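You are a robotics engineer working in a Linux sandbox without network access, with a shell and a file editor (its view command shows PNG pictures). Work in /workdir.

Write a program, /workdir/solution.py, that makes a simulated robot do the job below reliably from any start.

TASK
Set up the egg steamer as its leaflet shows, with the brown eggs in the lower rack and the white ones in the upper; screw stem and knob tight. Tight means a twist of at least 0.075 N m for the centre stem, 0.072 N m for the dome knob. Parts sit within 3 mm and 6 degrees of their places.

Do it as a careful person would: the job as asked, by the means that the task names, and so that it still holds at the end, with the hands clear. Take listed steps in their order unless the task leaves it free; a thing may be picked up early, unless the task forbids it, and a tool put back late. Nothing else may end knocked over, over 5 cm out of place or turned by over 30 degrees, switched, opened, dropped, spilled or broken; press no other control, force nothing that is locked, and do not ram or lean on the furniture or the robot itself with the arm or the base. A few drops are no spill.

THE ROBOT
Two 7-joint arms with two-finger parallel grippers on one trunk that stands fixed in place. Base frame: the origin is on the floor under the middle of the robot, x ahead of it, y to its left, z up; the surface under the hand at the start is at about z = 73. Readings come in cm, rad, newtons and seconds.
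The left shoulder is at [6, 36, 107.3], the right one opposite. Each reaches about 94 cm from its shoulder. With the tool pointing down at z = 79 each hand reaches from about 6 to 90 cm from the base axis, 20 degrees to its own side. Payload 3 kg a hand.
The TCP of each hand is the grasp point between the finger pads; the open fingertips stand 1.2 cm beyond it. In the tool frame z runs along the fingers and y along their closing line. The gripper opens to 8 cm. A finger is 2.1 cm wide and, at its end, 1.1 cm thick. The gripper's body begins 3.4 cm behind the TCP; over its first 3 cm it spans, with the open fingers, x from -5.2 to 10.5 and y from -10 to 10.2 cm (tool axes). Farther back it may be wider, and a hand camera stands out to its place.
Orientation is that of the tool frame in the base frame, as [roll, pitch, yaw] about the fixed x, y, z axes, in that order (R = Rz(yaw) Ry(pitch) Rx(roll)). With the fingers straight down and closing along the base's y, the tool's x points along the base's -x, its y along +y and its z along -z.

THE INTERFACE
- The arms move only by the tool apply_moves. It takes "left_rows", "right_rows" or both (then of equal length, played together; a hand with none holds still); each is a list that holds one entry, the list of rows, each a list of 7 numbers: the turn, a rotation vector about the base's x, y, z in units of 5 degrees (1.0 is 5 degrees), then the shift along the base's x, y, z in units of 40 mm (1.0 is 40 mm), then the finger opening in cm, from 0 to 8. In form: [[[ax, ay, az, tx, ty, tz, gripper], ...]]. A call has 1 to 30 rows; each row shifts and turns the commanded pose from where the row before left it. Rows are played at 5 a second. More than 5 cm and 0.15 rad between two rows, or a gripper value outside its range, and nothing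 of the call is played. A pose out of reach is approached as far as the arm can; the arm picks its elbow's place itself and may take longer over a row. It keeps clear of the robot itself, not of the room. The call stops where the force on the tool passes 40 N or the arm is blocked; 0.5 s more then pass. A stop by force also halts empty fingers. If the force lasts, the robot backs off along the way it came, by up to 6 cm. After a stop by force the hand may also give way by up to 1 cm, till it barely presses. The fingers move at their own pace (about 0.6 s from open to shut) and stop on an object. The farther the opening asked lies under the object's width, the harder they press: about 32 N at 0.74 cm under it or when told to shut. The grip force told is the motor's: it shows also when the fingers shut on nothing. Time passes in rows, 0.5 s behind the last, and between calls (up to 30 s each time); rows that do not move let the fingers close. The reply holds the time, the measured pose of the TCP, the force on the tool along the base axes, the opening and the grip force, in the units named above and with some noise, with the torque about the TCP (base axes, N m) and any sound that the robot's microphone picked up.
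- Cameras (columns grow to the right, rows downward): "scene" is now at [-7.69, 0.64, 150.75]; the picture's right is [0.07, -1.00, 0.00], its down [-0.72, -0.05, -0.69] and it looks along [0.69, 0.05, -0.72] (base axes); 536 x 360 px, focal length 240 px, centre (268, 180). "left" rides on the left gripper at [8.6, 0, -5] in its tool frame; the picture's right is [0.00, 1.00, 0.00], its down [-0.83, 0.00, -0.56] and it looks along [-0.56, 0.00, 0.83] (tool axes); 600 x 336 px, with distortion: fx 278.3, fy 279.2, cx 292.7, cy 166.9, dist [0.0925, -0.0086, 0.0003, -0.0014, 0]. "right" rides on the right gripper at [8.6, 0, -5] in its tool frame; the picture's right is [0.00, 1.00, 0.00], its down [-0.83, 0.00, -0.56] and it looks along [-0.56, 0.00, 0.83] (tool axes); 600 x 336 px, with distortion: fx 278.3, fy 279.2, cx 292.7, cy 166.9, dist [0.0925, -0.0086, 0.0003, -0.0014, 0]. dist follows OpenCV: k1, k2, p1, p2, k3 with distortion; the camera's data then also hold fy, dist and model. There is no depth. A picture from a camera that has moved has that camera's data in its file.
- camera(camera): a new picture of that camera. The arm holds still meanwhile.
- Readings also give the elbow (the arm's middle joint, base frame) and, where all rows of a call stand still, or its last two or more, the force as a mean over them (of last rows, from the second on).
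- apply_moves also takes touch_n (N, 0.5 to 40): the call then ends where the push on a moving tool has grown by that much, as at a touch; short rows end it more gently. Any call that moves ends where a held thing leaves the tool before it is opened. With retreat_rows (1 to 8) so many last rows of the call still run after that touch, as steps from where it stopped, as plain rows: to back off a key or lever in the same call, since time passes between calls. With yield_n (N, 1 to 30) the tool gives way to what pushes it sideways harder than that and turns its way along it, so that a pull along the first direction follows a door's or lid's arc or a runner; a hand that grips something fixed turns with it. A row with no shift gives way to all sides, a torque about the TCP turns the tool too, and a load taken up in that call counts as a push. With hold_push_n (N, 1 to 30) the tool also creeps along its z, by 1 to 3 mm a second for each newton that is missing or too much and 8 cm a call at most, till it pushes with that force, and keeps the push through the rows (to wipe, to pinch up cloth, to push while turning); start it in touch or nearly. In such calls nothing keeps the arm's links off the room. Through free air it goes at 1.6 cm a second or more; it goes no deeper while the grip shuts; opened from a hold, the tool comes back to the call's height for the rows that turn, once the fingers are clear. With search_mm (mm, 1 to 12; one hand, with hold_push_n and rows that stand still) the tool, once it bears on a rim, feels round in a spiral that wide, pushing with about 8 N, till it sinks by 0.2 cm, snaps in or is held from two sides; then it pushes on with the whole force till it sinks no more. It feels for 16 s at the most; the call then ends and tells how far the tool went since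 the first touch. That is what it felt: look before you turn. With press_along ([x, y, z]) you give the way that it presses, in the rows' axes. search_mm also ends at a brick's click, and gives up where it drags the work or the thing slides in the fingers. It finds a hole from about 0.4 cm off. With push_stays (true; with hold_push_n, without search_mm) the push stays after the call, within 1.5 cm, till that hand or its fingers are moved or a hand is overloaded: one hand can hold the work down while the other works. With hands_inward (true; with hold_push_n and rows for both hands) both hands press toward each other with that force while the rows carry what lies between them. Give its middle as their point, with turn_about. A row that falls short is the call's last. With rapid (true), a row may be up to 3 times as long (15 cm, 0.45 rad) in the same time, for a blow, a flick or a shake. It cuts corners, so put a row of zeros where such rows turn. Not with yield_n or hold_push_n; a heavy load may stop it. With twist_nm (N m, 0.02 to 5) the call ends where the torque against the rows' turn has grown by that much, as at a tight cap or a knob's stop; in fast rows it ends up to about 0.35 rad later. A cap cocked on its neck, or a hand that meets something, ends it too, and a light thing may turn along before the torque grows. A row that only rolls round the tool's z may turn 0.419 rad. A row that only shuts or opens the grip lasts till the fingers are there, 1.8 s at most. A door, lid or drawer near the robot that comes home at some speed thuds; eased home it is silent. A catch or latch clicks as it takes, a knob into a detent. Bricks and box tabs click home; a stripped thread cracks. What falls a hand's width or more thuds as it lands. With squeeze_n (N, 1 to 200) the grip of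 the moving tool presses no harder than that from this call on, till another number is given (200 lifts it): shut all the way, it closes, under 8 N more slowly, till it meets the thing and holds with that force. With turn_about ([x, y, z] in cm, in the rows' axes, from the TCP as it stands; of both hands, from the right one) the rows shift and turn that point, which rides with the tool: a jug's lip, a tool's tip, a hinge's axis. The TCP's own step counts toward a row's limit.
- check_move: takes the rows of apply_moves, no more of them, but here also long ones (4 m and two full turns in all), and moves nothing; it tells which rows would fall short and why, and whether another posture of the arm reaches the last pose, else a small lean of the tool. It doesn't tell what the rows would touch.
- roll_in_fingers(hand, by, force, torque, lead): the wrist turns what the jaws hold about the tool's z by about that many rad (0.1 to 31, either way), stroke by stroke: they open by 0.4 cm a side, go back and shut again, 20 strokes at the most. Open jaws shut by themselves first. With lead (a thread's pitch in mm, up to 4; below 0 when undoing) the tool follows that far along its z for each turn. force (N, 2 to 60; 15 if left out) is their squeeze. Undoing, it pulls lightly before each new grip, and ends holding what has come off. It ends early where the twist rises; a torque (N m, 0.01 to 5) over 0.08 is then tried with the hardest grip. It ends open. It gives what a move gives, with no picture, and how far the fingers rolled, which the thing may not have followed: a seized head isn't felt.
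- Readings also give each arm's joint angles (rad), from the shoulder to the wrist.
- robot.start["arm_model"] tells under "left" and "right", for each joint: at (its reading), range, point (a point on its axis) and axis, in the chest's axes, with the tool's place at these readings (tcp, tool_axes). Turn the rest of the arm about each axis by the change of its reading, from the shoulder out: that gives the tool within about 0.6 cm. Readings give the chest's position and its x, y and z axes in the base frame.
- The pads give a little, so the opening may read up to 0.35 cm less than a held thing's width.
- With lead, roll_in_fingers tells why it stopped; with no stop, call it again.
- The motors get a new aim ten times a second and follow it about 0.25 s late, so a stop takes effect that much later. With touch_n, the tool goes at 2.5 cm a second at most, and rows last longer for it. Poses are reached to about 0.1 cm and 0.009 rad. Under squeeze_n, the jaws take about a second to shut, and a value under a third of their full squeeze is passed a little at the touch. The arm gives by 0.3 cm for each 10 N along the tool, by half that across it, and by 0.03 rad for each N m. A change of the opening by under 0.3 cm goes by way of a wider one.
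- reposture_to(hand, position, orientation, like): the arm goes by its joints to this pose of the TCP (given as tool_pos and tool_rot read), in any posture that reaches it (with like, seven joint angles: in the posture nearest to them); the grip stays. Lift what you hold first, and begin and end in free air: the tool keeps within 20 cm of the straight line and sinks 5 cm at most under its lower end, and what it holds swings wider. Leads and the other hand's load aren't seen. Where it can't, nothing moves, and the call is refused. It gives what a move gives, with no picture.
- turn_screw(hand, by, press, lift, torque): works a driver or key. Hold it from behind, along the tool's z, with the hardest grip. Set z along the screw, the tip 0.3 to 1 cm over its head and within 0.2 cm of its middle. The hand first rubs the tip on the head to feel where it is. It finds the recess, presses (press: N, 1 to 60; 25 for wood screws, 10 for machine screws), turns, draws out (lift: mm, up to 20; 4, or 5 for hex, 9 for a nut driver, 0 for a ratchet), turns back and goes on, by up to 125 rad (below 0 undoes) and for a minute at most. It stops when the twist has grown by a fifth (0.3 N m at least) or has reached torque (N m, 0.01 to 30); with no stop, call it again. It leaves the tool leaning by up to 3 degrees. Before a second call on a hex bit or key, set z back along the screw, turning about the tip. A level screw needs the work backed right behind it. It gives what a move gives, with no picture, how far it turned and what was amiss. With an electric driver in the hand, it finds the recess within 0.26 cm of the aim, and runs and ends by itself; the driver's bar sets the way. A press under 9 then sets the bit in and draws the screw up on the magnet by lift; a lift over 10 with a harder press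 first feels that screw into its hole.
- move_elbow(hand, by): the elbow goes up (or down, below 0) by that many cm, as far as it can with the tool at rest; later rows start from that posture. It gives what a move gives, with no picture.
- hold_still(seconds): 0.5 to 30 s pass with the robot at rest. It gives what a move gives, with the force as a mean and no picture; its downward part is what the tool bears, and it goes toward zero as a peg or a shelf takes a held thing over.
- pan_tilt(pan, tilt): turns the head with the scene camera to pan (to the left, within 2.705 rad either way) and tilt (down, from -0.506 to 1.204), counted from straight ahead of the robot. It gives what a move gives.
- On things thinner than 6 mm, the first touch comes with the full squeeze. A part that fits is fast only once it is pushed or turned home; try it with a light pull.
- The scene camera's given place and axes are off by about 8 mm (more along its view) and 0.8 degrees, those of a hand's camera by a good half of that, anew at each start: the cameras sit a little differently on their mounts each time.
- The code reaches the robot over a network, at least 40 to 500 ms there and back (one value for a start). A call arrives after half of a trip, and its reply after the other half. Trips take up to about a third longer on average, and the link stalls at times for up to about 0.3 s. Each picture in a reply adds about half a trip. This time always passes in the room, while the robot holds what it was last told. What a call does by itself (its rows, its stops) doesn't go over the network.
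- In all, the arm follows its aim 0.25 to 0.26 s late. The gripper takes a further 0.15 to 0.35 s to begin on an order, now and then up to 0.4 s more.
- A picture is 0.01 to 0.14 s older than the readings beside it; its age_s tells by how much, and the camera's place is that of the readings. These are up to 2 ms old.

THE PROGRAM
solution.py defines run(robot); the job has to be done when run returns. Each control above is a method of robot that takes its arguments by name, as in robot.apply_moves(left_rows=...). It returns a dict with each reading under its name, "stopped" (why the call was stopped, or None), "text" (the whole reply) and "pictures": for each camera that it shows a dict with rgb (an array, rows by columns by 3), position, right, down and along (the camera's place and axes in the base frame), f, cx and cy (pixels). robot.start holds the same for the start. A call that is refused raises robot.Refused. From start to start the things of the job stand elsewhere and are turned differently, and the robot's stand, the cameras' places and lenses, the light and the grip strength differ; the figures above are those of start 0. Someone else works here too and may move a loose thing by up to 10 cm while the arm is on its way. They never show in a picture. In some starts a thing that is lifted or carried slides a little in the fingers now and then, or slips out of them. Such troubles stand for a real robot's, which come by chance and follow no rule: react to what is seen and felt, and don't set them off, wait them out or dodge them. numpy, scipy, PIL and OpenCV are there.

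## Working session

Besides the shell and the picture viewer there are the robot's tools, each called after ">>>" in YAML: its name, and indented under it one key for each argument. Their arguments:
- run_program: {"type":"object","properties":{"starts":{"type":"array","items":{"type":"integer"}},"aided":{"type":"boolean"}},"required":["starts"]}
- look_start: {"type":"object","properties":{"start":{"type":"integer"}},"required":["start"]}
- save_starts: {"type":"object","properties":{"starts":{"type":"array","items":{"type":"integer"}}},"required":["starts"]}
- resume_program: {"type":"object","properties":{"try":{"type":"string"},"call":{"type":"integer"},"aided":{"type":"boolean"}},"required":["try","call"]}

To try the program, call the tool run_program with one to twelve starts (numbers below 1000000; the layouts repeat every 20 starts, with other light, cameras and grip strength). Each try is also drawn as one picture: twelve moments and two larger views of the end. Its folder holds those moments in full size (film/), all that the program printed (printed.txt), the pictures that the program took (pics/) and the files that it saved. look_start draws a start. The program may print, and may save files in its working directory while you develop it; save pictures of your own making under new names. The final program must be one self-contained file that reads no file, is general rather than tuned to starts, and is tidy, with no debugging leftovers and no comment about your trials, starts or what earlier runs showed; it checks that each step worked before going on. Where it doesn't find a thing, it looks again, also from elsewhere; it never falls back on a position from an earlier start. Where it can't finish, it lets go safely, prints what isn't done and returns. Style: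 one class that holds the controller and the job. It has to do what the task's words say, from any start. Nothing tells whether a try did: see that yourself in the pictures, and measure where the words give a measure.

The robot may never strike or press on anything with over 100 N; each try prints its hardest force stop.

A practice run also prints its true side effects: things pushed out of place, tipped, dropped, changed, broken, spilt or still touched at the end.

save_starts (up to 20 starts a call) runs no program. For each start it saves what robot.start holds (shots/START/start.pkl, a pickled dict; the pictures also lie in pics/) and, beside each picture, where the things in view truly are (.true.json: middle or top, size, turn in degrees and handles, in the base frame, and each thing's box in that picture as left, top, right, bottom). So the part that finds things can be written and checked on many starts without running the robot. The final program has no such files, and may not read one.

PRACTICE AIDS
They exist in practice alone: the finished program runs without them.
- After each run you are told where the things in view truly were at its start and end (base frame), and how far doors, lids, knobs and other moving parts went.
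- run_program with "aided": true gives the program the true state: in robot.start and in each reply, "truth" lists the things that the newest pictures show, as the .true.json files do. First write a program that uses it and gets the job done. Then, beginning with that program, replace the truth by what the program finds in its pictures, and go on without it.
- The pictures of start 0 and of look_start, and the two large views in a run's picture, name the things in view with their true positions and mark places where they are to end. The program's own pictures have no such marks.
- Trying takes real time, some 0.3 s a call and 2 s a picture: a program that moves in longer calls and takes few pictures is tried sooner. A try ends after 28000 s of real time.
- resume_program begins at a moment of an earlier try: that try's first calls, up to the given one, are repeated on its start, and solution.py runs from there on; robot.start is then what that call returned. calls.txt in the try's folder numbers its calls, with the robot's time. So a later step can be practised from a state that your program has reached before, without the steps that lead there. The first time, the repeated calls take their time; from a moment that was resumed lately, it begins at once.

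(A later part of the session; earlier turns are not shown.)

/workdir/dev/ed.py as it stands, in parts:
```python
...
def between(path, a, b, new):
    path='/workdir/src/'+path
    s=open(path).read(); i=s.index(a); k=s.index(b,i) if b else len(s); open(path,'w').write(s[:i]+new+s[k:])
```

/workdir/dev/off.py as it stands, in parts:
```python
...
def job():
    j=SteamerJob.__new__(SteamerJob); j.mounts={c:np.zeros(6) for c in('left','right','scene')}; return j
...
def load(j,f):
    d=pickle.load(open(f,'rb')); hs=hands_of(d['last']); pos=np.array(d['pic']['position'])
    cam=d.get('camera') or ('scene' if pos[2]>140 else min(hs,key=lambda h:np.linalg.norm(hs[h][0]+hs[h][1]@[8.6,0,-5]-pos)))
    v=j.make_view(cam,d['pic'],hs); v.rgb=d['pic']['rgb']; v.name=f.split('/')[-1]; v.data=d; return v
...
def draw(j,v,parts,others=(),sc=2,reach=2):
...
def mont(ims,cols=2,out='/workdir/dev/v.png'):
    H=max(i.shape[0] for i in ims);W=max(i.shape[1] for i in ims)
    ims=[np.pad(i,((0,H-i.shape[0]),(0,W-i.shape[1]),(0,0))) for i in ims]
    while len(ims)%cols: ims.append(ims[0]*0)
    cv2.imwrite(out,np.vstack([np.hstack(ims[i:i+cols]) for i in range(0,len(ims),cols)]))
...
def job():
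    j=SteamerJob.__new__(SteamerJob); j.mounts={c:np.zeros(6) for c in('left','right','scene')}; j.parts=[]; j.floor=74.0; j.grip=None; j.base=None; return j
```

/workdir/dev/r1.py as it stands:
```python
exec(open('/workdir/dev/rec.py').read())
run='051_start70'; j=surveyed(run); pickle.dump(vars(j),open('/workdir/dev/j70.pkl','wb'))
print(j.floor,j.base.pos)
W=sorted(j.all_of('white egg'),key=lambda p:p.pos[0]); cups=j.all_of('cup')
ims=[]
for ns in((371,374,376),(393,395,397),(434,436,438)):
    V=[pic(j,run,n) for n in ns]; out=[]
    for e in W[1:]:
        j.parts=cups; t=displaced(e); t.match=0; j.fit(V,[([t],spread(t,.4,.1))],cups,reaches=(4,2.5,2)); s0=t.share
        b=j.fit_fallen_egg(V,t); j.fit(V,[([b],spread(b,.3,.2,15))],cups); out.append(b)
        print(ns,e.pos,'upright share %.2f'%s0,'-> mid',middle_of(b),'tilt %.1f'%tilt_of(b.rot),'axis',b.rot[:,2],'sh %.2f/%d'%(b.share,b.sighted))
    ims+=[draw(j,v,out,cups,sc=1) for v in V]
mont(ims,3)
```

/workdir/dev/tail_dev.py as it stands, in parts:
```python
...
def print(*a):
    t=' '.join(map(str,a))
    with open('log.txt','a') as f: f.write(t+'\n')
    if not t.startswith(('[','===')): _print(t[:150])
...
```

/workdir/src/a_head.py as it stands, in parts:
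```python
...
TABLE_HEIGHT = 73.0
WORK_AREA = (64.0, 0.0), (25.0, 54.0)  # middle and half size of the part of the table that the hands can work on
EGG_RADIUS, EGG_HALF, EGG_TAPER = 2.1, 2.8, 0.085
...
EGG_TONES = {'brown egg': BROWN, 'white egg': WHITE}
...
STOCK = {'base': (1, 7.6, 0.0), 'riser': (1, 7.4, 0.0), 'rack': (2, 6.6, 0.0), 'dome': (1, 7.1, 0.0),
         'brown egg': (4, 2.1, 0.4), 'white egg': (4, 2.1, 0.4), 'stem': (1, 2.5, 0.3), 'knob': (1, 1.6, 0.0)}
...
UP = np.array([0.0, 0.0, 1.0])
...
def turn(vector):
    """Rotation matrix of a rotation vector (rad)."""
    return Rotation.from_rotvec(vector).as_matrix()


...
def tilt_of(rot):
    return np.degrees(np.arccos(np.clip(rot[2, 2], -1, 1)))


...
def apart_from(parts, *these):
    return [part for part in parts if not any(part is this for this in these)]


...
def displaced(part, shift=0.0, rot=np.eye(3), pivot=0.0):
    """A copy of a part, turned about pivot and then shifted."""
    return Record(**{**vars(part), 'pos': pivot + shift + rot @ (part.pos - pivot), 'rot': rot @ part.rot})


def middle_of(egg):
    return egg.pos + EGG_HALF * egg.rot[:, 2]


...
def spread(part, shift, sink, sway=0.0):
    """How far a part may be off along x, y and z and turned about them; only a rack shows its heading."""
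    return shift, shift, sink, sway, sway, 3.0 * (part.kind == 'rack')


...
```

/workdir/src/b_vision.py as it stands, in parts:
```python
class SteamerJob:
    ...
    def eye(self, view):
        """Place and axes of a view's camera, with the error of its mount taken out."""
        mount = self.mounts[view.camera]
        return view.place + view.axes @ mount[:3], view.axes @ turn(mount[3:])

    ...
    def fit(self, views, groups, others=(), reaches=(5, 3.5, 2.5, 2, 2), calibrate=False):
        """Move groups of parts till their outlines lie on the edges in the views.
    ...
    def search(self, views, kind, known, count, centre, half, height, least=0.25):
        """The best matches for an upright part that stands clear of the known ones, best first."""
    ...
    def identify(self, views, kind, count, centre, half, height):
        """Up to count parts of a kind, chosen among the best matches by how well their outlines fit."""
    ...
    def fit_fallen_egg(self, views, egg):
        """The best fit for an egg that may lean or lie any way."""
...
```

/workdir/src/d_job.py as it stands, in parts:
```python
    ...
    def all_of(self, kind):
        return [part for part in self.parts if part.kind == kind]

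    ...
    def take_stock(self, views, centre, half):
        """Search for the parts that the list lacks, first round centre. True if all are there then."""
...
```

>>> run_program:
  starts: [70,26,33,41,36]
  aided: true

```text
start 70: the program ran to its end; ended at 334 s after 173 calls; force stops 0; side effects: none; picture: runs/052_start70/film.png
truly, at the start (base frame, cm): steamer base middle [69.0, 4.5, 77.0], turned -90.0 degrees; egg rack middle [72.4, -28.3, 77.4], turned -90.0 degrees; brown egg middle [53.5, -8.9, 77.4], turned -90.0 degrees; brown egg middle [60.5, -8.9, 77.4], turned -90.0 degrees; brown egg middle [67.5, -8.9, 77.4], turned -90.0 degrees; brown egg middle [74.5, -8.9, 77.4], turned -90.0 degrees; egg rack middle [55.6, -28.3, 77.4], turned -90.0 degrees; white egg middle [53.5, -15.7, 77.4], turned -90.0 degrees; white egg middle [60.5, -15.7, 77.4], turned -90.0 degrees; white egg middle [67.5, -15.7, 77.4], turned -90.0 degrees; white egg middle [74.5, -15.7, 77.4], turned -90.0 degrees; riser ring middle [72.6, 36.0, 77.7], turned -90.0 degrees; steamer dome middle [55.4, 36.0, 78.3], turned -90.0 degrees; centre stem middle [70.0, 19.5, 82.5], turned -90.0 degrees; dome knob middle [59.0, 19.5, 75.2], turned -90.0 degrees; pulp egg holder middle [64.0, -12.3, 75.1], turned -90.0 degrees
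truly, at the end (base frame, cm): steamer base middle [69.0, 4.5, 77.0], turned -90.0 degrees; egg rack middle [72.4, -28.3, 77.4], turned -90.0 degrees; brown egg middle [53.9, -8.9, 77.3], turned -89.0 degrees; brown egg middle [60.3, -9.2, 77.2], turned -89.0 degrees; brown egg middle [67.5, -9.3, 77.2], turned -89.0 degrees; brown egg middle [74.8, -8.9, 77.2], turned -90.0 degrees; egg rack middle [55.6, -28.3, 77.4], turned -90.0 degrees; white egg middle [53.6, -16.1, 77.2], turned -89.0 degrees; white egg middle [60.2, -15.8, 77.2], turned -98.0 degrees; white egg middle [67.6, -15.3, 77.3], turned -93.0 degrees; white egg middle [74.9, -15.6, 77.3], turned -98.0 degrees; riser ring middle [72.6, 36.0, 77.7], turned -90.0 degrees; steamer dome middle [55.4, 36.0, 78.3], turned -90.0 degrees; centre stem middle [70.0, 19.5, 82.5], turned -90.0 degrees; dome knob middle [59.0, 19.5, 75.2], turned -90.0 degrees; pulp egg holder middle [64.0, -12.3, 75.1], turned -90.0 degrees
CM every row is in reach
CM left hand would fall short: row 2 (row 2: the arm is stretched; short by 32.0 cm and 0.0 rad; no clear posture reaches the last pose from here)
CM left hand would fall short: row 1 (row 1: joint 2, 7 at its end (1 is at the shoulder); short by 0.1 cm and 0.995 rad; another posture of the arm r
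CM {'stopped': None, 'left hand would fall short': 'row 1 (row 1: the arm is stretched; short by 28.0 cm and 0.0 rad; no clear posture reaches the las
DROP brown egg drop h6 off[-1.8, 0.5] v 14 [53.0, -9.0] [([53.9, -9.0, 77.4], 54)]
DROP brown egg tilt 18 v 18 [60.0, -9.0] [([60.3, -9.2, 77.3], 24)]
DROP brown egg tilt 13 v 22 [67.0, -9.0] [([67.5, -9.3, 77.2], 26)]
DROP brown egg drop h8 off[1.0, 0.0] v 26 [74.0, -9.0] [([74.8, -8.9, 77.2], 29)]
DROP white egg tilt 15 v 30 [54.0, -16.0] [([53.6, -16.1, 77.3], 24)]
DROP white egg tilt 31 v 34 [61.0, -16.0] [([60.2, -15.7, 77.2], 33)]
DROP white egg drop h6 off[-0.2, -1.5] v 38 [67.0, -16.0] [([67.7, -15.3, 77.3], 21)]
DROP white egg drop h5 off[-1.1, 0.7] v 42 [75.0, -16.0] [([74.9, -15.6, 77.3], 19)]

start 26: the program ran to its end; ended at 330 s after 172 calls; force stops 0; side effects: none; picture: runs/052_start26/film.png
truly, at the start (base frame, cm): steamer base middle [69.0, 4.5, 77.0], turned -90.0 degrees; egg rack middle [72.4, -28.3, 77.4], turned -90.0 degrees; brown egg middle [53.5, -8.9, 77.4], turned -90.0 degrees; brown egg middle [60.5, -8.9, 77.4], turned -90.0 degrees; brown egg middle [67.5, -8.9, 77.4], turned -90.0 degrees; brown egg middle [74.5, -8.9, 77.4], turned -90.0 degrees; egg rack middle [55.6, -28.3, 77.4], turned -90.0 degrees; white egg middle [53.5, -15.7, 77.4], turned -90.0 degrees; white egg middle [60.5, -15.7, 77.4], turned -90.0 degrees; white egg middle [67.5, -15.7, 77.4], turned -90.0 degrees; white egg middle [74.5, -15.7, 77.4], turned -90.0 degrees; riser ring middle [72.6, 36.0, 77.7], turned -90.0 degrees; steamer dome middle [55.4, 36.0, 78.3], turned -90.0 degrees; centre stem middle [70.0, 19.5, 82.5], turned -90.0 degrees; dome knob middle [59.0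, 19.5, 75.2], turned -90.0 degrees; pulp egg holder middle [64.0, -12.3, 75.1], turned -90.0 degrees
truly, at the end (base frame, cm): steamer base middle [69.0, 4.5, 77.0], turned -90.0 degrees; egg rack middle [72.4, -28.3, 77.4], turned -90.0 degrees; brown egg middle [53.1, -9.0, 77.4], turned -98.0 degrees; brown egg middle [55.5, 2.8, 76.3], turned 118.0 degrees; brown egg middle [67.6, -9.1, 77.1], turned -90.0 degrees; brown egg middle [74.3, -8.7, 77.2], turned -92.0 degrees; egg rack middle [55.7, -28.2, 77.4], turned -90.0 degrees; white egg middle [53.5, -16.1, 77.3], turned -90.0 degrees; white egg middle [60.9, -15.7, 77.5], turned -88.0 degrees; white egg middle [67.8, -15.6, 77.3], turned -91.0 degrees; white egg middle [74.2, -15.8, 77.2], turned -87.0 degrees; riser ring middle [72.6, 36.0, 77.7], turned -90.0 degrees; steamer dome middle [55.4, 36.0, 78.3], turned -90.0 degrees; centre stem middle [70.0, 19.5, 82.5], turned -90.0 degrees; dome knob middle [59.0, 19.5, 75.2], turned -90.0 degrees; pulp egg holder middle [64.0, -12.3, 75.1], turned -90.0 degrees
CM every row is in reach
CM left hand would fall short: row 2 (row 2: the arm is stretched; short by 32.2 cm and 0.0 rad; no clear posture reaches the last pose from here)
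CM left hand would fall short: row 1 (row 1: joint 2, 7 at its end (1 is at the shoulder); short by 0.1 cm and 0.995 rad; another posture of the arm r
CM {'stopped': None, 'left hand would fall short': 'row 1 (row 1: the arm is stretched; short by 28.2 cm and 0.0 rad; no clear posture reaches the las
   ! 28 apply_moves ['heard: thud']
DROP brown egg drop h10 off[1.9, 0.1] v 14 [53.0, -9.0] [([53.1, -8.9, 77.5], 57)]
DROP brown egg drop h8 off[-2.2, 1.2] v 18 [60.0, -9.0] [([55.5, 2.8, 76.3], 87)]
DROP brown egg tilt 34 v 22 [67.0, -9.0] [([67.6, -9.1, 77.1], 32)]
DROP brown egg drop h6 off[1.0, -1.3] v 26 [74.0, -9.0] [([74.3, -8.7, 77.2], 30)]
DROP white egg tilt 13 v 30 [53.0, -16.0] [([53.5, -16.1, 77.3], 24)]
   ! 124 apply_moves ['heard: thud']
DROP white egg drop h10 off[-1.8, 0.2] v 34 [60.0, -16.0] [([60.9, -15.7, 77.5], 55)]
DROP white egg drop h9 off[-1.4, 0.7] v 38 [67.0, -16.0] [([67.8, -15.6, 77.3], 17)]
   ! 159 apply_moves ['the right forearm leant on something, up to 44 N', 'hardest press of base, trunk or arm so far: 43 N', 'stopped in row 4 (right
   ! 160 apply_moves ['the right forearm leant on something, up to 15 N', 'hardest press of base, trunk or arm so far: 43 N']
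   ! 161 hold_still ['the right forearm leant on something, up to 5 N', 'hardest press of base, trunk or arm so far: 43 N']
   ! 162 apply_moves ['the right forearm leant on something, up to 5 N', 'hardest press of base, trunk or arm so far: 43 N']
   ! 163 apply_moves ['hardest press of base, trunk or arm so far: 43 N']
   ! 165 apply_moves ['hardest press of base, trunk or arm so far: 43 N']
   ! 167 apply_moves ['hardest press of base, trunk or arm so far: 43 N']
DROP white egg tilt 35 v 42 [74.0, -16.0] [([74.2, -15.8, 77.2], 37)]

start 33: the program ran to its end; ended at 318 s after 171 calls; force stops 0; side effects: none; picture: runs/052_start33/film.png
truly, at the start (base frame, cm): steamer base middle [69.0, 4.5, 77.0], turned -90.0 degrees; egg rack middle [72.4, -28.3, 77.4], turned -90.0 degrees; brown egg middle [53.5, -8.9, 77.4], turned -90.0 degrees; brown egg middle [60.5, -8.9, 77.4], turned -90.0 degrees; brown egg middle [67.5, -8.9, 77.4], turned -90.0 degrees; brown egg middle [74.5, -8.9, 77.4], turned -90.0 degrees; egg rack middle [55.6, -28.3, 77.4], turned -90.0 degrees; white egg middle [53.5, -15.7, 77.4], turned -90.0 degrees; white egg middle [60.5, -15.7, 77.4], turned -90.0 degrees; white egg middle [67.5, -15.7, 77.4], turned -90.0 degrees; white egg middle [74.5, -15.7, 77.4], turned -90.0 degrees; riser ring middle [72.6, 36.0, 77.7], turned -90.0 degrees; steamer dome middle [55.4, 36.0, 78.3], turned -90.0 degrees; centre stem middle [70.0, 19.5, 82.5], turned -90.0 degrees; dome knob middle [59.0, 19.5, 75.2], turned -90.0 degrees; pulp egg holder middle [64.0, -12.3, 75.1], turned -90.0 degrees
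truly, at the end (base frame, cm): steamer base middle [69.0, 4.5, 77.0], turned -90.0 degrees; egg rack middle [72.4, -28.3, 77.4], turned -90.0 degrees; brown egg middle [57.9, 2.5, 76.3], turned 72.0 degrees; brown egg middle [60.3, -9.2, 77.4], turned -86.0 degrees; brown egg middle [67.5, -8.7, 77.4], turned -87.0 degrees; brown egg middle [74.7, -9.1, 77.2], turned -91.0 degrees; egg rack middle [55.6, -28.3, 77.4], turned -90.0 degrees; white egg middle [53.9, -15.5, 77.3], turned -102.0 degrees; white egg middle [60.3, -15.9, 77.2], turned -82.0 degrees; white egg middle [67.9, -15.9, 77.3], turned -81.0 degrees; white egg middle [74.3, -15.4, 77.2], turned -89.0 degrees; riser ring middle [72.6, 36.0, 77.7], turned -90.0 degrees; steamer dome middle [55.4, 36.0, 78.3], turned -90.0 degrees; centre stem middle [70.0, 19.5, 82.5], turned -90.0 degrees; dome knob middle [59.0, 19.5, 75.2], turned -90.0 degrees; pulp egg holder middle [64.0, -12.3, 75.1], turned -90.0 degrees
CM every row is in reach
CM left hand would fall short: row 2 (row 2: the arm is stretched; short by 32.0 cm and 0.0 rad; no clear posture reaches the last pose from here)
CM left hand would fall short: row 1 (row 1: joint 2, 7 at its end (1 is at the shoulder); short by 0.1 cm and 0.995 rad; another posture of the arm r
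CM {'stopped': None, 'left hand would fall short': 'row 1 (row 1: the arm is stretched; short by 28.1 cm and 0.0 rad; no clear posture reaches the las
DROP brown egg drop h6 off[1.8, 1.4] v 14 [53.0, -9.0] [([57.9, 2.5, 76.3], 83)]
   ! 46 apply_moves ['stopped in row 2 (right hand): the held thing left the tool; the commanded pose is now the measured one']
ERR brown egg the brown egg has left the fingers
   ! 62 apply_moves ['heard: thud']
DROP brown egg drop h12 off[0.4, -1.2] v 19 [67.0, -9.0] [([67.5, -8.7, 77.4], 0)]
DROP brown egg tilt 22 v 23 [74.0, -9.0] [([74.7, -9.1, 77.2], 30)]
DROP white egg drop h5 off[-0.6, -0.4] v 27 [53.0, -16.0] [([53.9, -15.6, 77.4], 16)]
   ! 121 apply_moves ['heard: thud']
DROP white egg drop h11 off[0.9, 0.6] v 31 [61.0, -16.0] [([60.3, -15.9, 77.2], 26)]
   ! 140 apply_moves ['heard: thud']
DROP white egg drop h10 off[-0.2, 0.6] v 35 [67.0, -16.0] [([67.9, -15.9, 77.4], 16)]
DROP white egg drop h9 off[-0.7, 0.6] v 39 [75.0, -16.0] [([74.3, -15.4, 77.2], 26)]

start 41: the program ran to its end; ended at 276 s after 166 calls; force stops 0; side effects: none; picture: runs/052_start41/film.png
truly, at the start (base frame, cm): steamer base middle [69.0, 4.5, 77.0], turned -90.0 degrees; egg rack middle [72.4, -28.3, 77.4], turned -90.0 degrees; brown egg middle [53.5, -8.9, 77.4], turned -90.0 degrees; brown egg middle [60.5, -8.9, 77.4], turned -90.0 degrees; brown egg middle [67.5, -8.9, 77.4], turned -90.0 degrees; brown egg middle [74.5, -8.9, 77.4], turned -90.0 degrees; egg rack middle [55.6, -28.3, 77.4], turned -90.0 degrees; white egg middle [53.5, -15.7, 77.4], turned -90.0 degrees; white egg middle [60.5, -15.7, 77.4], turned -90.0 degrees; white egg middle [67.5, -15.7, 77.4], turned -90.0 degrees; white egg middle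 [74.5, -15.7, 77.4], turned -90.0 degrees; riser ring middle [72.6, 36.0, 77.7], turned -90.0 degrees; steamer dome middle [55.4, 36.0, 78.3], turned -90.0 degrees; centre stem middle [70.0, 19.5, 82.5], turned -90.0 degrees; dome knob middle [59.0, 19.5, 75.2], turned -90.0 degrees; stem holder middle [70.0, 19.5, 75.6], turned -90.0 degrees
truly, at the end (base frame, cm): steamer base middle [69.0, 4.5, 77.0], turned -90.0 degrees; egg rack middle [72.4, -28.3, 77.4], turned -90.0 degrees; brown egg middle [53.5, -8.6, 77.1], turned -91.0 degrees; brown egg middle [60.3, -9.2, 77.3], turned -90.0 degrees; brown egg middle [67.5, -9.2, 77.2], turned -89.0 degrees; brown egg middle [74.3, -8.6, 77.2], turned -88.0 degrees; egg rack middle [55.6, -28.3, 77.4], turned -90.0 degrees; white egg middle [53.5, -15.4, 77.1], turned -91.0 degrees; white egg middle [60.3, -15.9, 77.2], turned -90.0 degrees; white egg middle [67.4, -15.9, 77.2], turned -87.0 degrees; white egg middle [74.7, -15.3, 77.4], turned -99.0 degrees; riser ring middle [72.6, 36.0, 77.7], turned -90.0 degrees; steamer dome middle [55.4, 36.0, 78.3], turned -90.0 degrees; centre stem middle [70.0, 19.5, 82.5], turned -90.0 degrees; dome knob middle [59.0, 19.5, 75.2], turned -90.0 degrees; pulp egg holder middle [64.0, -12.3, 75.1], turned -90.0 degrees
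CM every row is in reach
CM left hand would fall short: row 2 (row 2: the arm is stretched; short by 32.1 cm and 0.0 rad; no clear posture reaches the last pose from here)
CM left hand would fall short: row 1 (row 1: joint 2, 7 at its end (1 is at the shoulder); short by 0.1 cm and 0.995 rad; another posture of the arm r
CM {'stopped': None, 'left hand would fall short': 'row 1 (row 1: the arm is stretched; short by 28.0 cm and 0.0 rad; no clear posture reaches the las
DROP brown egg drop h9 off[0.6, 0.9] v 14 [53.0, -9.0] [([53.5, -8.6, 77.1], 32)]
DROP brown egg tilt 12 v 18 [61.0, -9.0] [([60.3, -9.2, 77.3], 22)]
DROP brown egg tilt 33 v 22 [67.0, -9.0] [([67.5, -9.2, 77.2], 32)]
DROP brown egg tilt 16 v 26 [75.0, -9.0] [([74.3, -8.6, 77.2], 31)]
DROP white egg drop h5 off[0.3, 0.9] v 30 [53.0, -16.0] [([53.4, -15.4, 77.2], 31)]
DROP white egg tilt 14 v 34 [61.0, -16.0] [([60.3, -15.9, 77.2], 27)]
DROP white egg tilt 32 v 38 [67.0, -16.0] [([67.4, -15.9, 77.2], 31)]
   ! 159 apply_moves ['stopped in row 3 (right hand): the held thing left the tool; the commanded pose is now the measured one']
ERR white egg the white egg has left the fingers

start 36: the program ran to its end; ended at 289 s after 172 calls; force stops 0; side effects: none; picture: runs/052_start36/film.png
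truly, at the start (base frame, cm): steamer base middle [69.0, 4.5, 77.0], turned -90.0 degrees; egg rack middle [72.4, -28.3, 77.4], turned -90.0 degrees; brown egg middle [53.5, -8.9, 77.4], turned -90.0 degrees; brown egg middle [60.5, -8.9, 77.4], turned -90.0 degrees; brown egg middle [67.5, -8.9, 77.4], turned -90.0 degrees; brown egg middle [74.5, -8.9, 77.4], turned -90.0 degrees; egg rack middle [55.6, -28.3, 77.4], turned -90.0 degrees; white egg middle [53.5, -15.7, 77.4], turned -90.0 degrees; white egg middle [60.5, -15.7, 77.4], turned -90.0 degrees; white egg middle [67.5, -15.7, 77.4], turned -90.0 degrees; white egg middle [74.5, -15.7, 77.4], turned -90.0 degrees; riser ring middle [72.6, 36.0, 77.7], turned -90.0 degrees; steamer dome middle [55.4, 36.0, 78.3], turned -90.0 degrees; centre stem middle [70.0, 19.5, 82.5], turned -90.0 degrees; dome knob middle [59.0, 19.5, 75.2], turned -90.0 degrees; stem holder middle [70.0, 19.5, 75.6], turned -90.0 degrees
truly, at the end (base frame, cm): steamer base middle [69.0, 4.5, 77.0], turned -90.0 degrees; egg rack middle [72.4, -28.3, 77.4], turned -90.0 degrees; brown egg middle [53.7, -8.6, 77.1], turned -92.0 degrees; brown egg middle [60.5, -8.5, 77.4], turned -81.0 degrees; brown egg middle [67.5, -8.5, 77.2], turned -90.0 degrees; brown egg middle [74.6, -8.6, 77.1], turned -90.0 degrees; egg rack middle [55.6, -28.3, 77.4], turned -90.0 degrees; white egg middle [53.3, -15.9, 77.2], turned -91.0 degrees; white egg middle [60.6, -16.0, 77.2], turned -93.0 degrees; white egg middle [67.3, -15.4, 77.3], turned -92.0 degrees; white egg middle [74.8, -15.9, 77.4], turned -89.0 degrees; riser ring middle [72.6, 36.0, 77.7], turned -90.0 degrees; steamer dome middle [55.4, 36.0, 78.3], turned -90.0 degrees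; centre stem middle [70.0, 19.5, 82.5], turned -90.0 degrees; dome knob middle [59.0, 19.5, 75.2], turned -90.0 degrees; pulp egg holder middle [64.0, -12.3, 75.1], turned -90.0 degrees
CM every row is in reach
CM left hand would fall short: row 2 (row 2: the arm is stretched; short by 32.0 cm and 0.0 rad; no clear posture reaches the last pose from here)
CM left hand would fall short: row 1 (row 1: joint 2, 7 at its end (1 is at the shoulder); short by 0.1 cm and 0.995 rad; another posture of the arm r
CM {'stopped': None, 'left hand would fall short': 'row 1 (row 1: the arm is stretched; short by 28.0 cm and 0.0 rad; no clear posture reaches the las
DROP brown egg drop h8 off[0.8, 0.6] v 14 [53.0, -9.0] [([53.7, -8.7, 77.2], 31)]
   ! 47 apply_moves ['heard: thud']
DROP brown egg drop h12 off[-0.7, -1.8] v 18 [60.0, -9.0] [([60.5, -8.5, 77.4], 59)]
DROP brown egg tilt 18 v 22 [68.0, -9.0] [([67.6, -8.5, 77.2], 26)]
DROP brown egg tilt 27 v 26 [75.0, -9.0] [([74.6, -8.6, 77.2], 32)]
DROP white egg tilt 14 v 30 [54.0, -16.0] [([53.3, -15.9, 77.2], 31)]
DROP white egg tilt 20 v 34 [61.0, -16.0] [([60.6, -16.0, 77.2], 26)]
DROP white egg tilt 11 v 38 [68.0, -16.0] [([67.3, -15.4, 77.3], 18)]
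DROP white egg drop h7 off[-0.5, -0.0] v 42 [74.0, -16.0] [([74.8, -15.9, 77.4], 15)]
```

```bash
cd /workdir && cat > dev/b1.py <<'E'
exec(open('/workdir/dev/off.py').read())
import re,ast,multiprocessing as mp
def cases():
    for d in sorted(glob.glob('/workdir/runs/052_*')):
        for l in open(d+'/log.txt'):
            m=re.match(r'DROP (\w+ egg) .* v (\d+) (\[.*?\]) (.*)',l)
            if m and ast.literal_eval(m[4]): yield d,m[1],int(m[2]),ast.literal_eval(m[3]),ast.literal_eval(m[4])[0]
def setup(c):
    d,kind,n,src,(cen,tl)=c
    j=job(); V=[load(j,f'{d}/v{k:03d}.pkl') for k in(n,n+1,n+2)]
    D=V[-1].data; j.mounts=D['mounts']; j.floor=D['floor']; j.parts=[Record(**p) for p in D['parts']]; j.base=j.all_of('base')[0]
    return j,V
def one(c):
    d,kind,n,src,(cen,tl)=c; j,V=setup(c); t=time.process_time()
    f=j.identify(V,kind,1,np.array(src),(14,14),j.floor+0.4)
    s=f'{d[-2:]} v{n} {kind[:5]} true {tl:3d}'
    if not f: return s+' NOT FOUND'
    p=f[0]; j.parts.append(p); j.fit(V,[([p],spread(p,0.3,0.2,15))],j.parts)
    e=middle_of(p)-cen
    return s+' got %3.0f err %s sh %.2f/%d cpu %.0f'%(tilt_of(p.rot),np.round(e,1),p.share,p.sighted,time.process_time()-t)+(' <<<<' if abs(tilt_of(p.rot)-tl)>6 or np.linalg.norm(e)>.4 else '')
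if __name__=='__main__':
    with mp.Pool(4) as P:
        for r in P.imap(one,list(cases())): print(r)
E
nproc; OMP_NUM_THREADS=1 OPENBLAS_NUM_THREADS=1 python dev/b1.py
```

```text
2
26 v14 brown true  57 got  56 err [-0.1  0.   0. ] sh 0.96/226 cpu 1
26 v18 brown true  87 NOT FOUND
26 v22 brown true  32 got  29 err [-0.  -0.1  0.1] sh 0.98/170 cpu 2
26 v26 brown true  30 got  30 err [-0.  0.  0.] sh 0.97/184 cpu 2
26 v30 white true  24 got  21 err [-0. -0. -0.] sh 0.94/174 cpu 1
26 v34 white true  55 got  55 err [-0. -0.  0.] sh 0.93/212 cpu 1
26 v38 white true  17 got  15 err [-0.  -0.   0.1] sh 0.92/175 cpu 1
26 v42 white true  37 got  37 err [-0.1 -0.   0.1] sh 0.94/203 cpu 1
33 v14 brown true  83 got  82 err [-0.  -0.1  0.1] sh 0.98/178 cpu 1
33 v19 brown true   0 got   1 err [-0.  0.  0.] sh 0.97/170 cpu 1
33 v23 brown true  30 got  29 err [0. 0. 0.] sh 0.95/162 cpu 1
33 v27 white true  16 got  15 err [0. 0. 0.] sh 0.96/177 cpu 1
33 v31 white true  26 got  21 err [ 0.  -0.1  0.1] sh 0.89/179 cpu 1
33 v35 white true  16 got  14 err [-0. -0.  0.] sh 0.94/175 cpu 1
33 v39 white true  26 got  24 err [-0.   0.   0.1] sh 0.95/176 cpu 1
36 v14 brown true  31 got  31 err [0. 0. 0.] sh 0.96/160 cpu 1
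36 v18 brown true  59 got  58 err [0.1 0.1 0.1] sh 0.98/213 cpu 1
36 v22 brown true  26 got  27 err [-0.  -0.1  0.1] sh 0.91/169 cpu 1
36 v26 brown true  32 got  34 err [0. 0. 0.] sh 0.99/167 cpu 1
36 v30 white true  31 got  28 err [ 0.  -0.1  0.1] sh 0.91/181 cpu 1
36 v34 white true  26 got  22 err [ 0.1 -0.   0.1] sh 0.95/167 cpu 1
36 v38 white true  18 got  17 err [-0.  -0.   0.1] sh 0.92/184 cpu 1
36 v42 white true  15 got  13 err [ 0. -0.  0.] sh 0.93/182 cpu 1
41 v14 brown true  32 got  32 err [0.1 0.1 0.1] sh 0.97/175 cpu 1
41 v18 brown true  22 got  20 err [-0.   0.   0.1] sh 0.96/194 cpu 1
41 v22 brown true  32 got  28 err [-0.1  0.1  0.1] sh 0.94/187 cpu 1
41 v26 brown true  31 got  32 err [0.1 0.1 0.1] sh 0.94/206 cpu 1
41 v30 white true  31 got  28 err [0.1 0.1 0. ] sh 0.85/177 cpu 1
41 v34 white true  27 got  26 err [-0.  -0.   0.2] sh 0.94/198 cpu 1
41 v38 white true  31 got  28 err [ 0.  -0.   0.1] sh 0.96/192 cpu 1
70 v14 brown true  54 got  53 err [0.  0.  0.1] sh 0.91/199 cpu 2
70 v18 brown true  24 got  24 err [0.  0.  0.1] sh 0.95/192 cpu 1
70 v22 brown true  26 got  24 err [0.1 0.  0.1] sh 0.97/176 cpu 1
70 v26 brown true  29 got  27 err [0.  0.  0.1] sh 0.95/168 cpu 2
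70 v30 white true  24 got  23 err [-0.  -0.   0.1] sh 0.92/184 cpu 1
70 v34 white true  33 got  32 err [ 0.  -0.1  0.1] sh 0.93/195 cpu 1
70 v38 white true  21 got  21 err [-0.  -0.   0.1] sh 0.94/177 cpu 1
70 v42 white true  19 got  16 err [-0.  -0.   0.1] sh 0.96/180 cpu 2
```

```bash
cd /workdir && python - <<'E'
exec(open('dev/ed.py').read())
between('b_vision.py', "    def fit_fallen_egg(self, views, egg):", "    def read_base_yaw", '''    def fit_fallen_egg(self, views, egg):
        """The best fit for an egg that may lean or lie. Its ends are told apart only when it lies."""
        def settled(start, rot):
            trial = displaced(start, rot=rot, pivot=middle_of(start))
            self.fit(views, [([trial], spread(egg, 0.6, 0.6, 25))], self.parts, reaches=(9, 6, 4, 2.5, 2))
            return trial

        def best_of(trials):
            possible = [trial for trial in trials if tilt_of(trial.rot) < 110
                        and middle_of(trial)[2] > egg.pos[2] + EGG_RADIUS - 0.9]
            return max([egg] + possible, key=lambda trial: trial.share - tilt_of(trial.rot) / 2000)

        best = best_of([settled(egg, turn(lean)) for lean in [0 * UP, *map(heading, range(0, 360, 90))]])
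        return best_of([best, settled(best, np.eye(3)), settled(best, turn(np.pi * best.rot[:, 0]))])

''')
E
OMP_NUM_THREADS=1 OPENBLAS_NUM_THREADS=1 python dev/b1.py | awk '{print}' | cut -c1-80 | grep -v "xxxx" | awk '/<<<<|NOT/{print; next} {n++; d=$7-$5; s+=d*d} END{print n" ok, rms tilt err " sqrt(s/n)}'; python dev/r1.py | head -8
cat > dev/r3.py <<'E'
exec(open('/workdir/dev/b1.py').read().split("if __name__")[0])
for c in cases():
    if c[4][1]>80:
        j,V=setup(c); print(c)
        s=j.search(V,c[1],j.parts,4,np.array(c[3]),(14,14),j.floor+0.4,least=0.1); print([(np.round(p.pos,1),round(p.match,2)) for p in s])
        if c[0].endswith('26'): mont([draw(j,v,s,j.parts,sc=1) for v in V],3)
E
python dev/r3.py
```

```text
26 v18 brown true  87 NOT FOUND
37 ok, rms tilt err 2.05334
74.2831352470703 [68.971  4.526 74.282]
(371, 374, 376) [ 60.52  -15.723  74.684] upright share 0.70 -> mid [ 60.275 -16.014  77.446] tilt 16.2 axis [-0.21  -0.183  0.96 ] sh 0.91/195
(371, 374, 376) [ 67.54  -15.706  74.684] upright share 0.94 -> mid [ 67.531 -15.702  77.485] tilt 1.6 axis [-0.025  0.013  1.   ] sh 0.97/149
(371, 374, 376) [ 74.547 -15.699  74.684] upright share 0.93 -> mid [ 74.535 -15.679  77.47 ] tilt 1.9 axis [-0.016  0.03   0.999] sh 0.97/122
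(393, 395, 397) [ 60.52  -15.723  74.684] upright share 0.56 -> mid [ 60.323 -16.053  77.386] tilt 15.1 axis [-0.196 -0.172  0.965] sh 0.93/161
(393, 395, 397) [ 67.54  -15.706  74.684] upright share 0.94 -> mid [ 67.54  -15.737  77.454] tilt 2.1 axis [0.023 0.03  0.999] sh 0.94/226
(393, 395, 397) [ 74.547 -15.699  74.684] upright share 0.74 -> mid [ 74.563 -16.124  77.395] tilt 14.5 axis [-0.025 -0.249  0.968] sh 0.91/187
(434, 436, 438) [ 60.52  -15.723  74.684] upright share 0.52 -> mid [ 60.336 -16.067  77.404] tilt 16.7 axis [-0.196 -0.21   0.958] sh 0.96/157
('/workdir/runs/052_start26', 'brown egg', 18, [60.0, -9.0], ([55.5, 2.8, 76.3], 87))
[(array([54.6,  2.1, 74.6]), np.float64(0.15))]
('/workdir/runs/052_start33', 'brown egg', 14, [53.0, -9.0], ([57.9, 2.5, 76.3], 83))
[(array([56.9,  2.4, 74.6]), np.float64(0.27))]
```

View /workdir/dev/v.png

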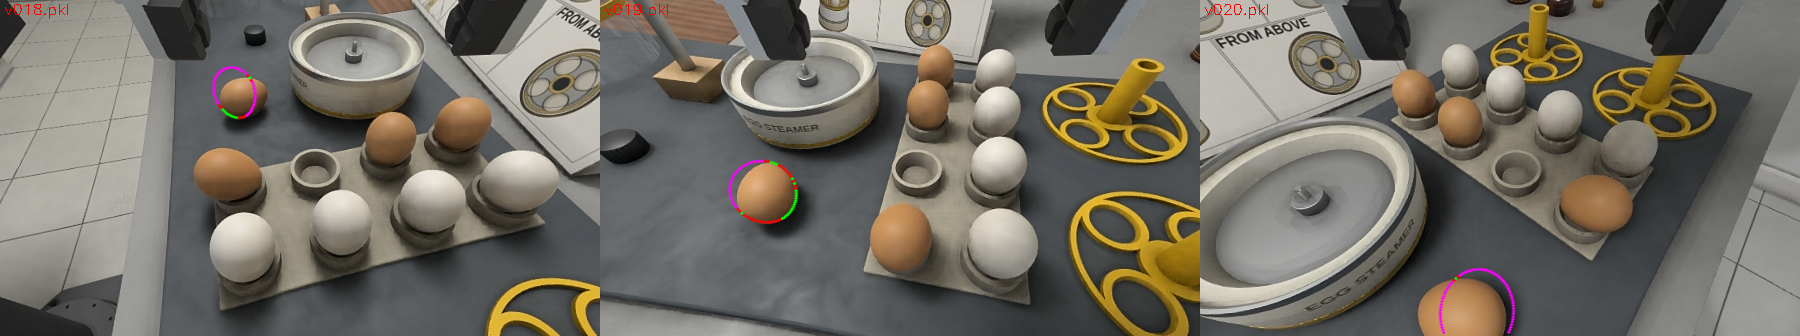

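```bash
cd /workdir && cat > dev/b2.py <<'E'
exec(open('/workdir/dev/b1.py').read().split("if __name__")[0])
def f(p): return '%s tilt %.0f sh %.2f/%d m %.2f'%(np.round(middle_of(p),1),tilt_of(p.rot),p.share,p.sighted,p.match)
def lying(c):
    j,V=setup(c); t=time.process_time(); known=list(j.parts); ok=j.take_stock(V,np.array(c[3]),(14,14))
    return c[0][-2:],c[4],ok,[f(p) for p in apart_from(j.parts,*known) if p.kind in STOCK],round(time.process_time()-t)
def ghost(a):
    run,ns=a
    j=job(); V=[load(j,f'/workdir/runs/{run}/v{k:03d}.pkl') for k in ns]
    D=V[-1].data; j.mounts=D['mounts']; j.floor=D['floor']; j.parts=[Record(**p) for p in D['parts']]
    for p in j.parts:
        if p.kind in('brown','white'): p.kind+=' egg'
    j.base=j.all_of('base')[0]; out=[]
    for kind in EGG_TONES:
        for area,h in(((np.array([62.,-10]),(14,14)),j.floor),(WORK_AREA,j.floor),(WORK_AREA,TABLE_HEIGHT)):
            out+=[kind+' '+f(p) for p in j.identify(V,kind,1,*area,h+0.4)]
    return run,ns,out
if __name__=='__main__':
    with mp.Pool(2) as P:
        for r in P.imap(lying,[c for c in cases() if c[4][1]>80]): print(r)
        G=[]
        for d in sorted(glob.glob('/workdir/runs/04[67]_*')):
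            L=open(d+'/log.txt').read()
            for k in('brown','white'):
                n=int(re.search(r'v(\d+) t\d+\] inspect '+k,L)[1]); G.append((d.split('/')[-1],(n-2,n-1,n)))
        for r in P.imap(ghost,G): print(r)
E
OMP_NUM_THREADS=1 OPENBLAS_NUM_THREADS=1 python dev/b2.py
```

```text
('26', ([55.5, 2.8, 76.3], 87), True, ['[55.5  2.8 76.3] tilt 86 sh 0.89/182 m 0.27'], 6)
('33', ([57.9, 2.5, 76.3], 83), True, ['[57.9  2.4 76.4] tilt 82 sh 0.98/178 m 0.27'], 1)
('046_start48', (37, 38, 39), ['white egg [74.4 -9.1 76.1] tilt 35 sh 0.62/97 m 0.28', 'white egg [74.4 -9.1 76. ] tilt 37 sh 0.61/92 m 0.28', 'white egg [74.7 -9.2 75.1] tilt 59 sh 0.78/67 m 0.39'])
('046_start48', (65, 66, 67), ['white egg [60.4 -8.7 76.4] tilt 35 sh 0.82/61 m 0.33', 'white egg [ 67.  -15.3  76.3] tilt 53 sh 0.60/78 m 0.28'])
('046_start49', (36, 37, 38), ['white egg [ 67.6 -16.1  77.5] tilt 91 sh 0.72/60 m 0.31'])
('046_start49', (64, 65, 66), [])
('046_start50', (38, 39, 40), ['white egg [67.4 -8.5 75.9] tilt 52 sh 0.60/89 m 0.28'])
('046_start50', (63, 64, 65), ['white egg [ 74.3 -15.   75.9] tilt 60 sh 0.73/74 m 0.30', 'white egg [ 74.3 -15.1  75.9] tilt 60 sh 0.73/74 m 0.30'])
('046_start51', (36, 37, 38), ['white egg [60.6 -8.6 75.9] tilt 35 sh 0.71/68 m 0.29', 'white egg [ 86.1 -14.5  77.5] tilt 14 sh 0.84/64 m 0.31'])
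('046_start51', (61, 62, 63), ['white egg [ 74.3 -15.1  75.9] tilt 58 sh 0.72/69 m 0.29'])
('047_start52', (36, 37, 38), ['white egg [ 67.8 -16.6  77.5] tilt 78 sh 0.67/55 m 0.31', 'white egg [ 67.7 -16.4  77.7] tilt 74 sh 0.75/56 m 0.33'])
('047_start52', (61, 62, 63), ['white egg [ 74.3 -15.1  75.9] tilt 58 sh 0.74/74 m 0.29', 'white egg [ 67.2 -15.4  76.1] tilt 50 sh 0.59/68 m 0.34'])
('047_start53', (36, 37, 38), ['white egg [74.4 -9.1 76. ] tilt 36 sh 0.65/94 m 0.30'])
('047_start53', (63, 64, 65), ['white egg [ 74.2 -15.2  75.9] tilt 59 sh 0.78/72 m 0.27', 'white egg [ 67.1 -15.5  76.2] tilt 49 sh 0.66/73 m 0.30'])
('047_start54', (36, 37, 38), [])
('047_start54', (64, 65, 66), [])
('047_start55', (36, 37, 38), ['white egg [67.6 -9.7 75.6] tilt 41 sh 0.76/92 m 0.38'])
('047_start55', (66, 67, 68), ['white egg [74.4 -9.8 76.5] tilt 31 sh 0.66/64 m 0.26', 'white egg [74.4 -9.8 76.4] tilt 33 sh 0.65/57 m 0.26', 'white egg [74.6 -9.8 75.6] tilt 49 sh 0.82/51 m 0.37'])
('047_start56', (36, 37, 38), [])
('047_start56', (61, 62, 63), ['white egg [60.5 -8.5 76.4] tilt 25 sh 0.78/59 m 0.34', 'white egg [60.5 -8.5 76.4] tilt 25 sh 0.75/59 m 0.33'])
('047_start57', (36, 37, 38), ['white egg [75.  -9.1 74.8] tilt 65 sh 0.86/63 m 0.38'])
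('047_start57', (61, 62, 63), ['white egg [ 74.3 -15.1  75.9] tilt 61 sh 0.71/75 m 0.30', 'white egg [ 67.2 -15.3  76.2] tilt 55 sh 0.61/64 m 0.36', 'white egg [74.6 -8.7 75.6] tilt 48 sh 0.86/51 m 0.36'])
```

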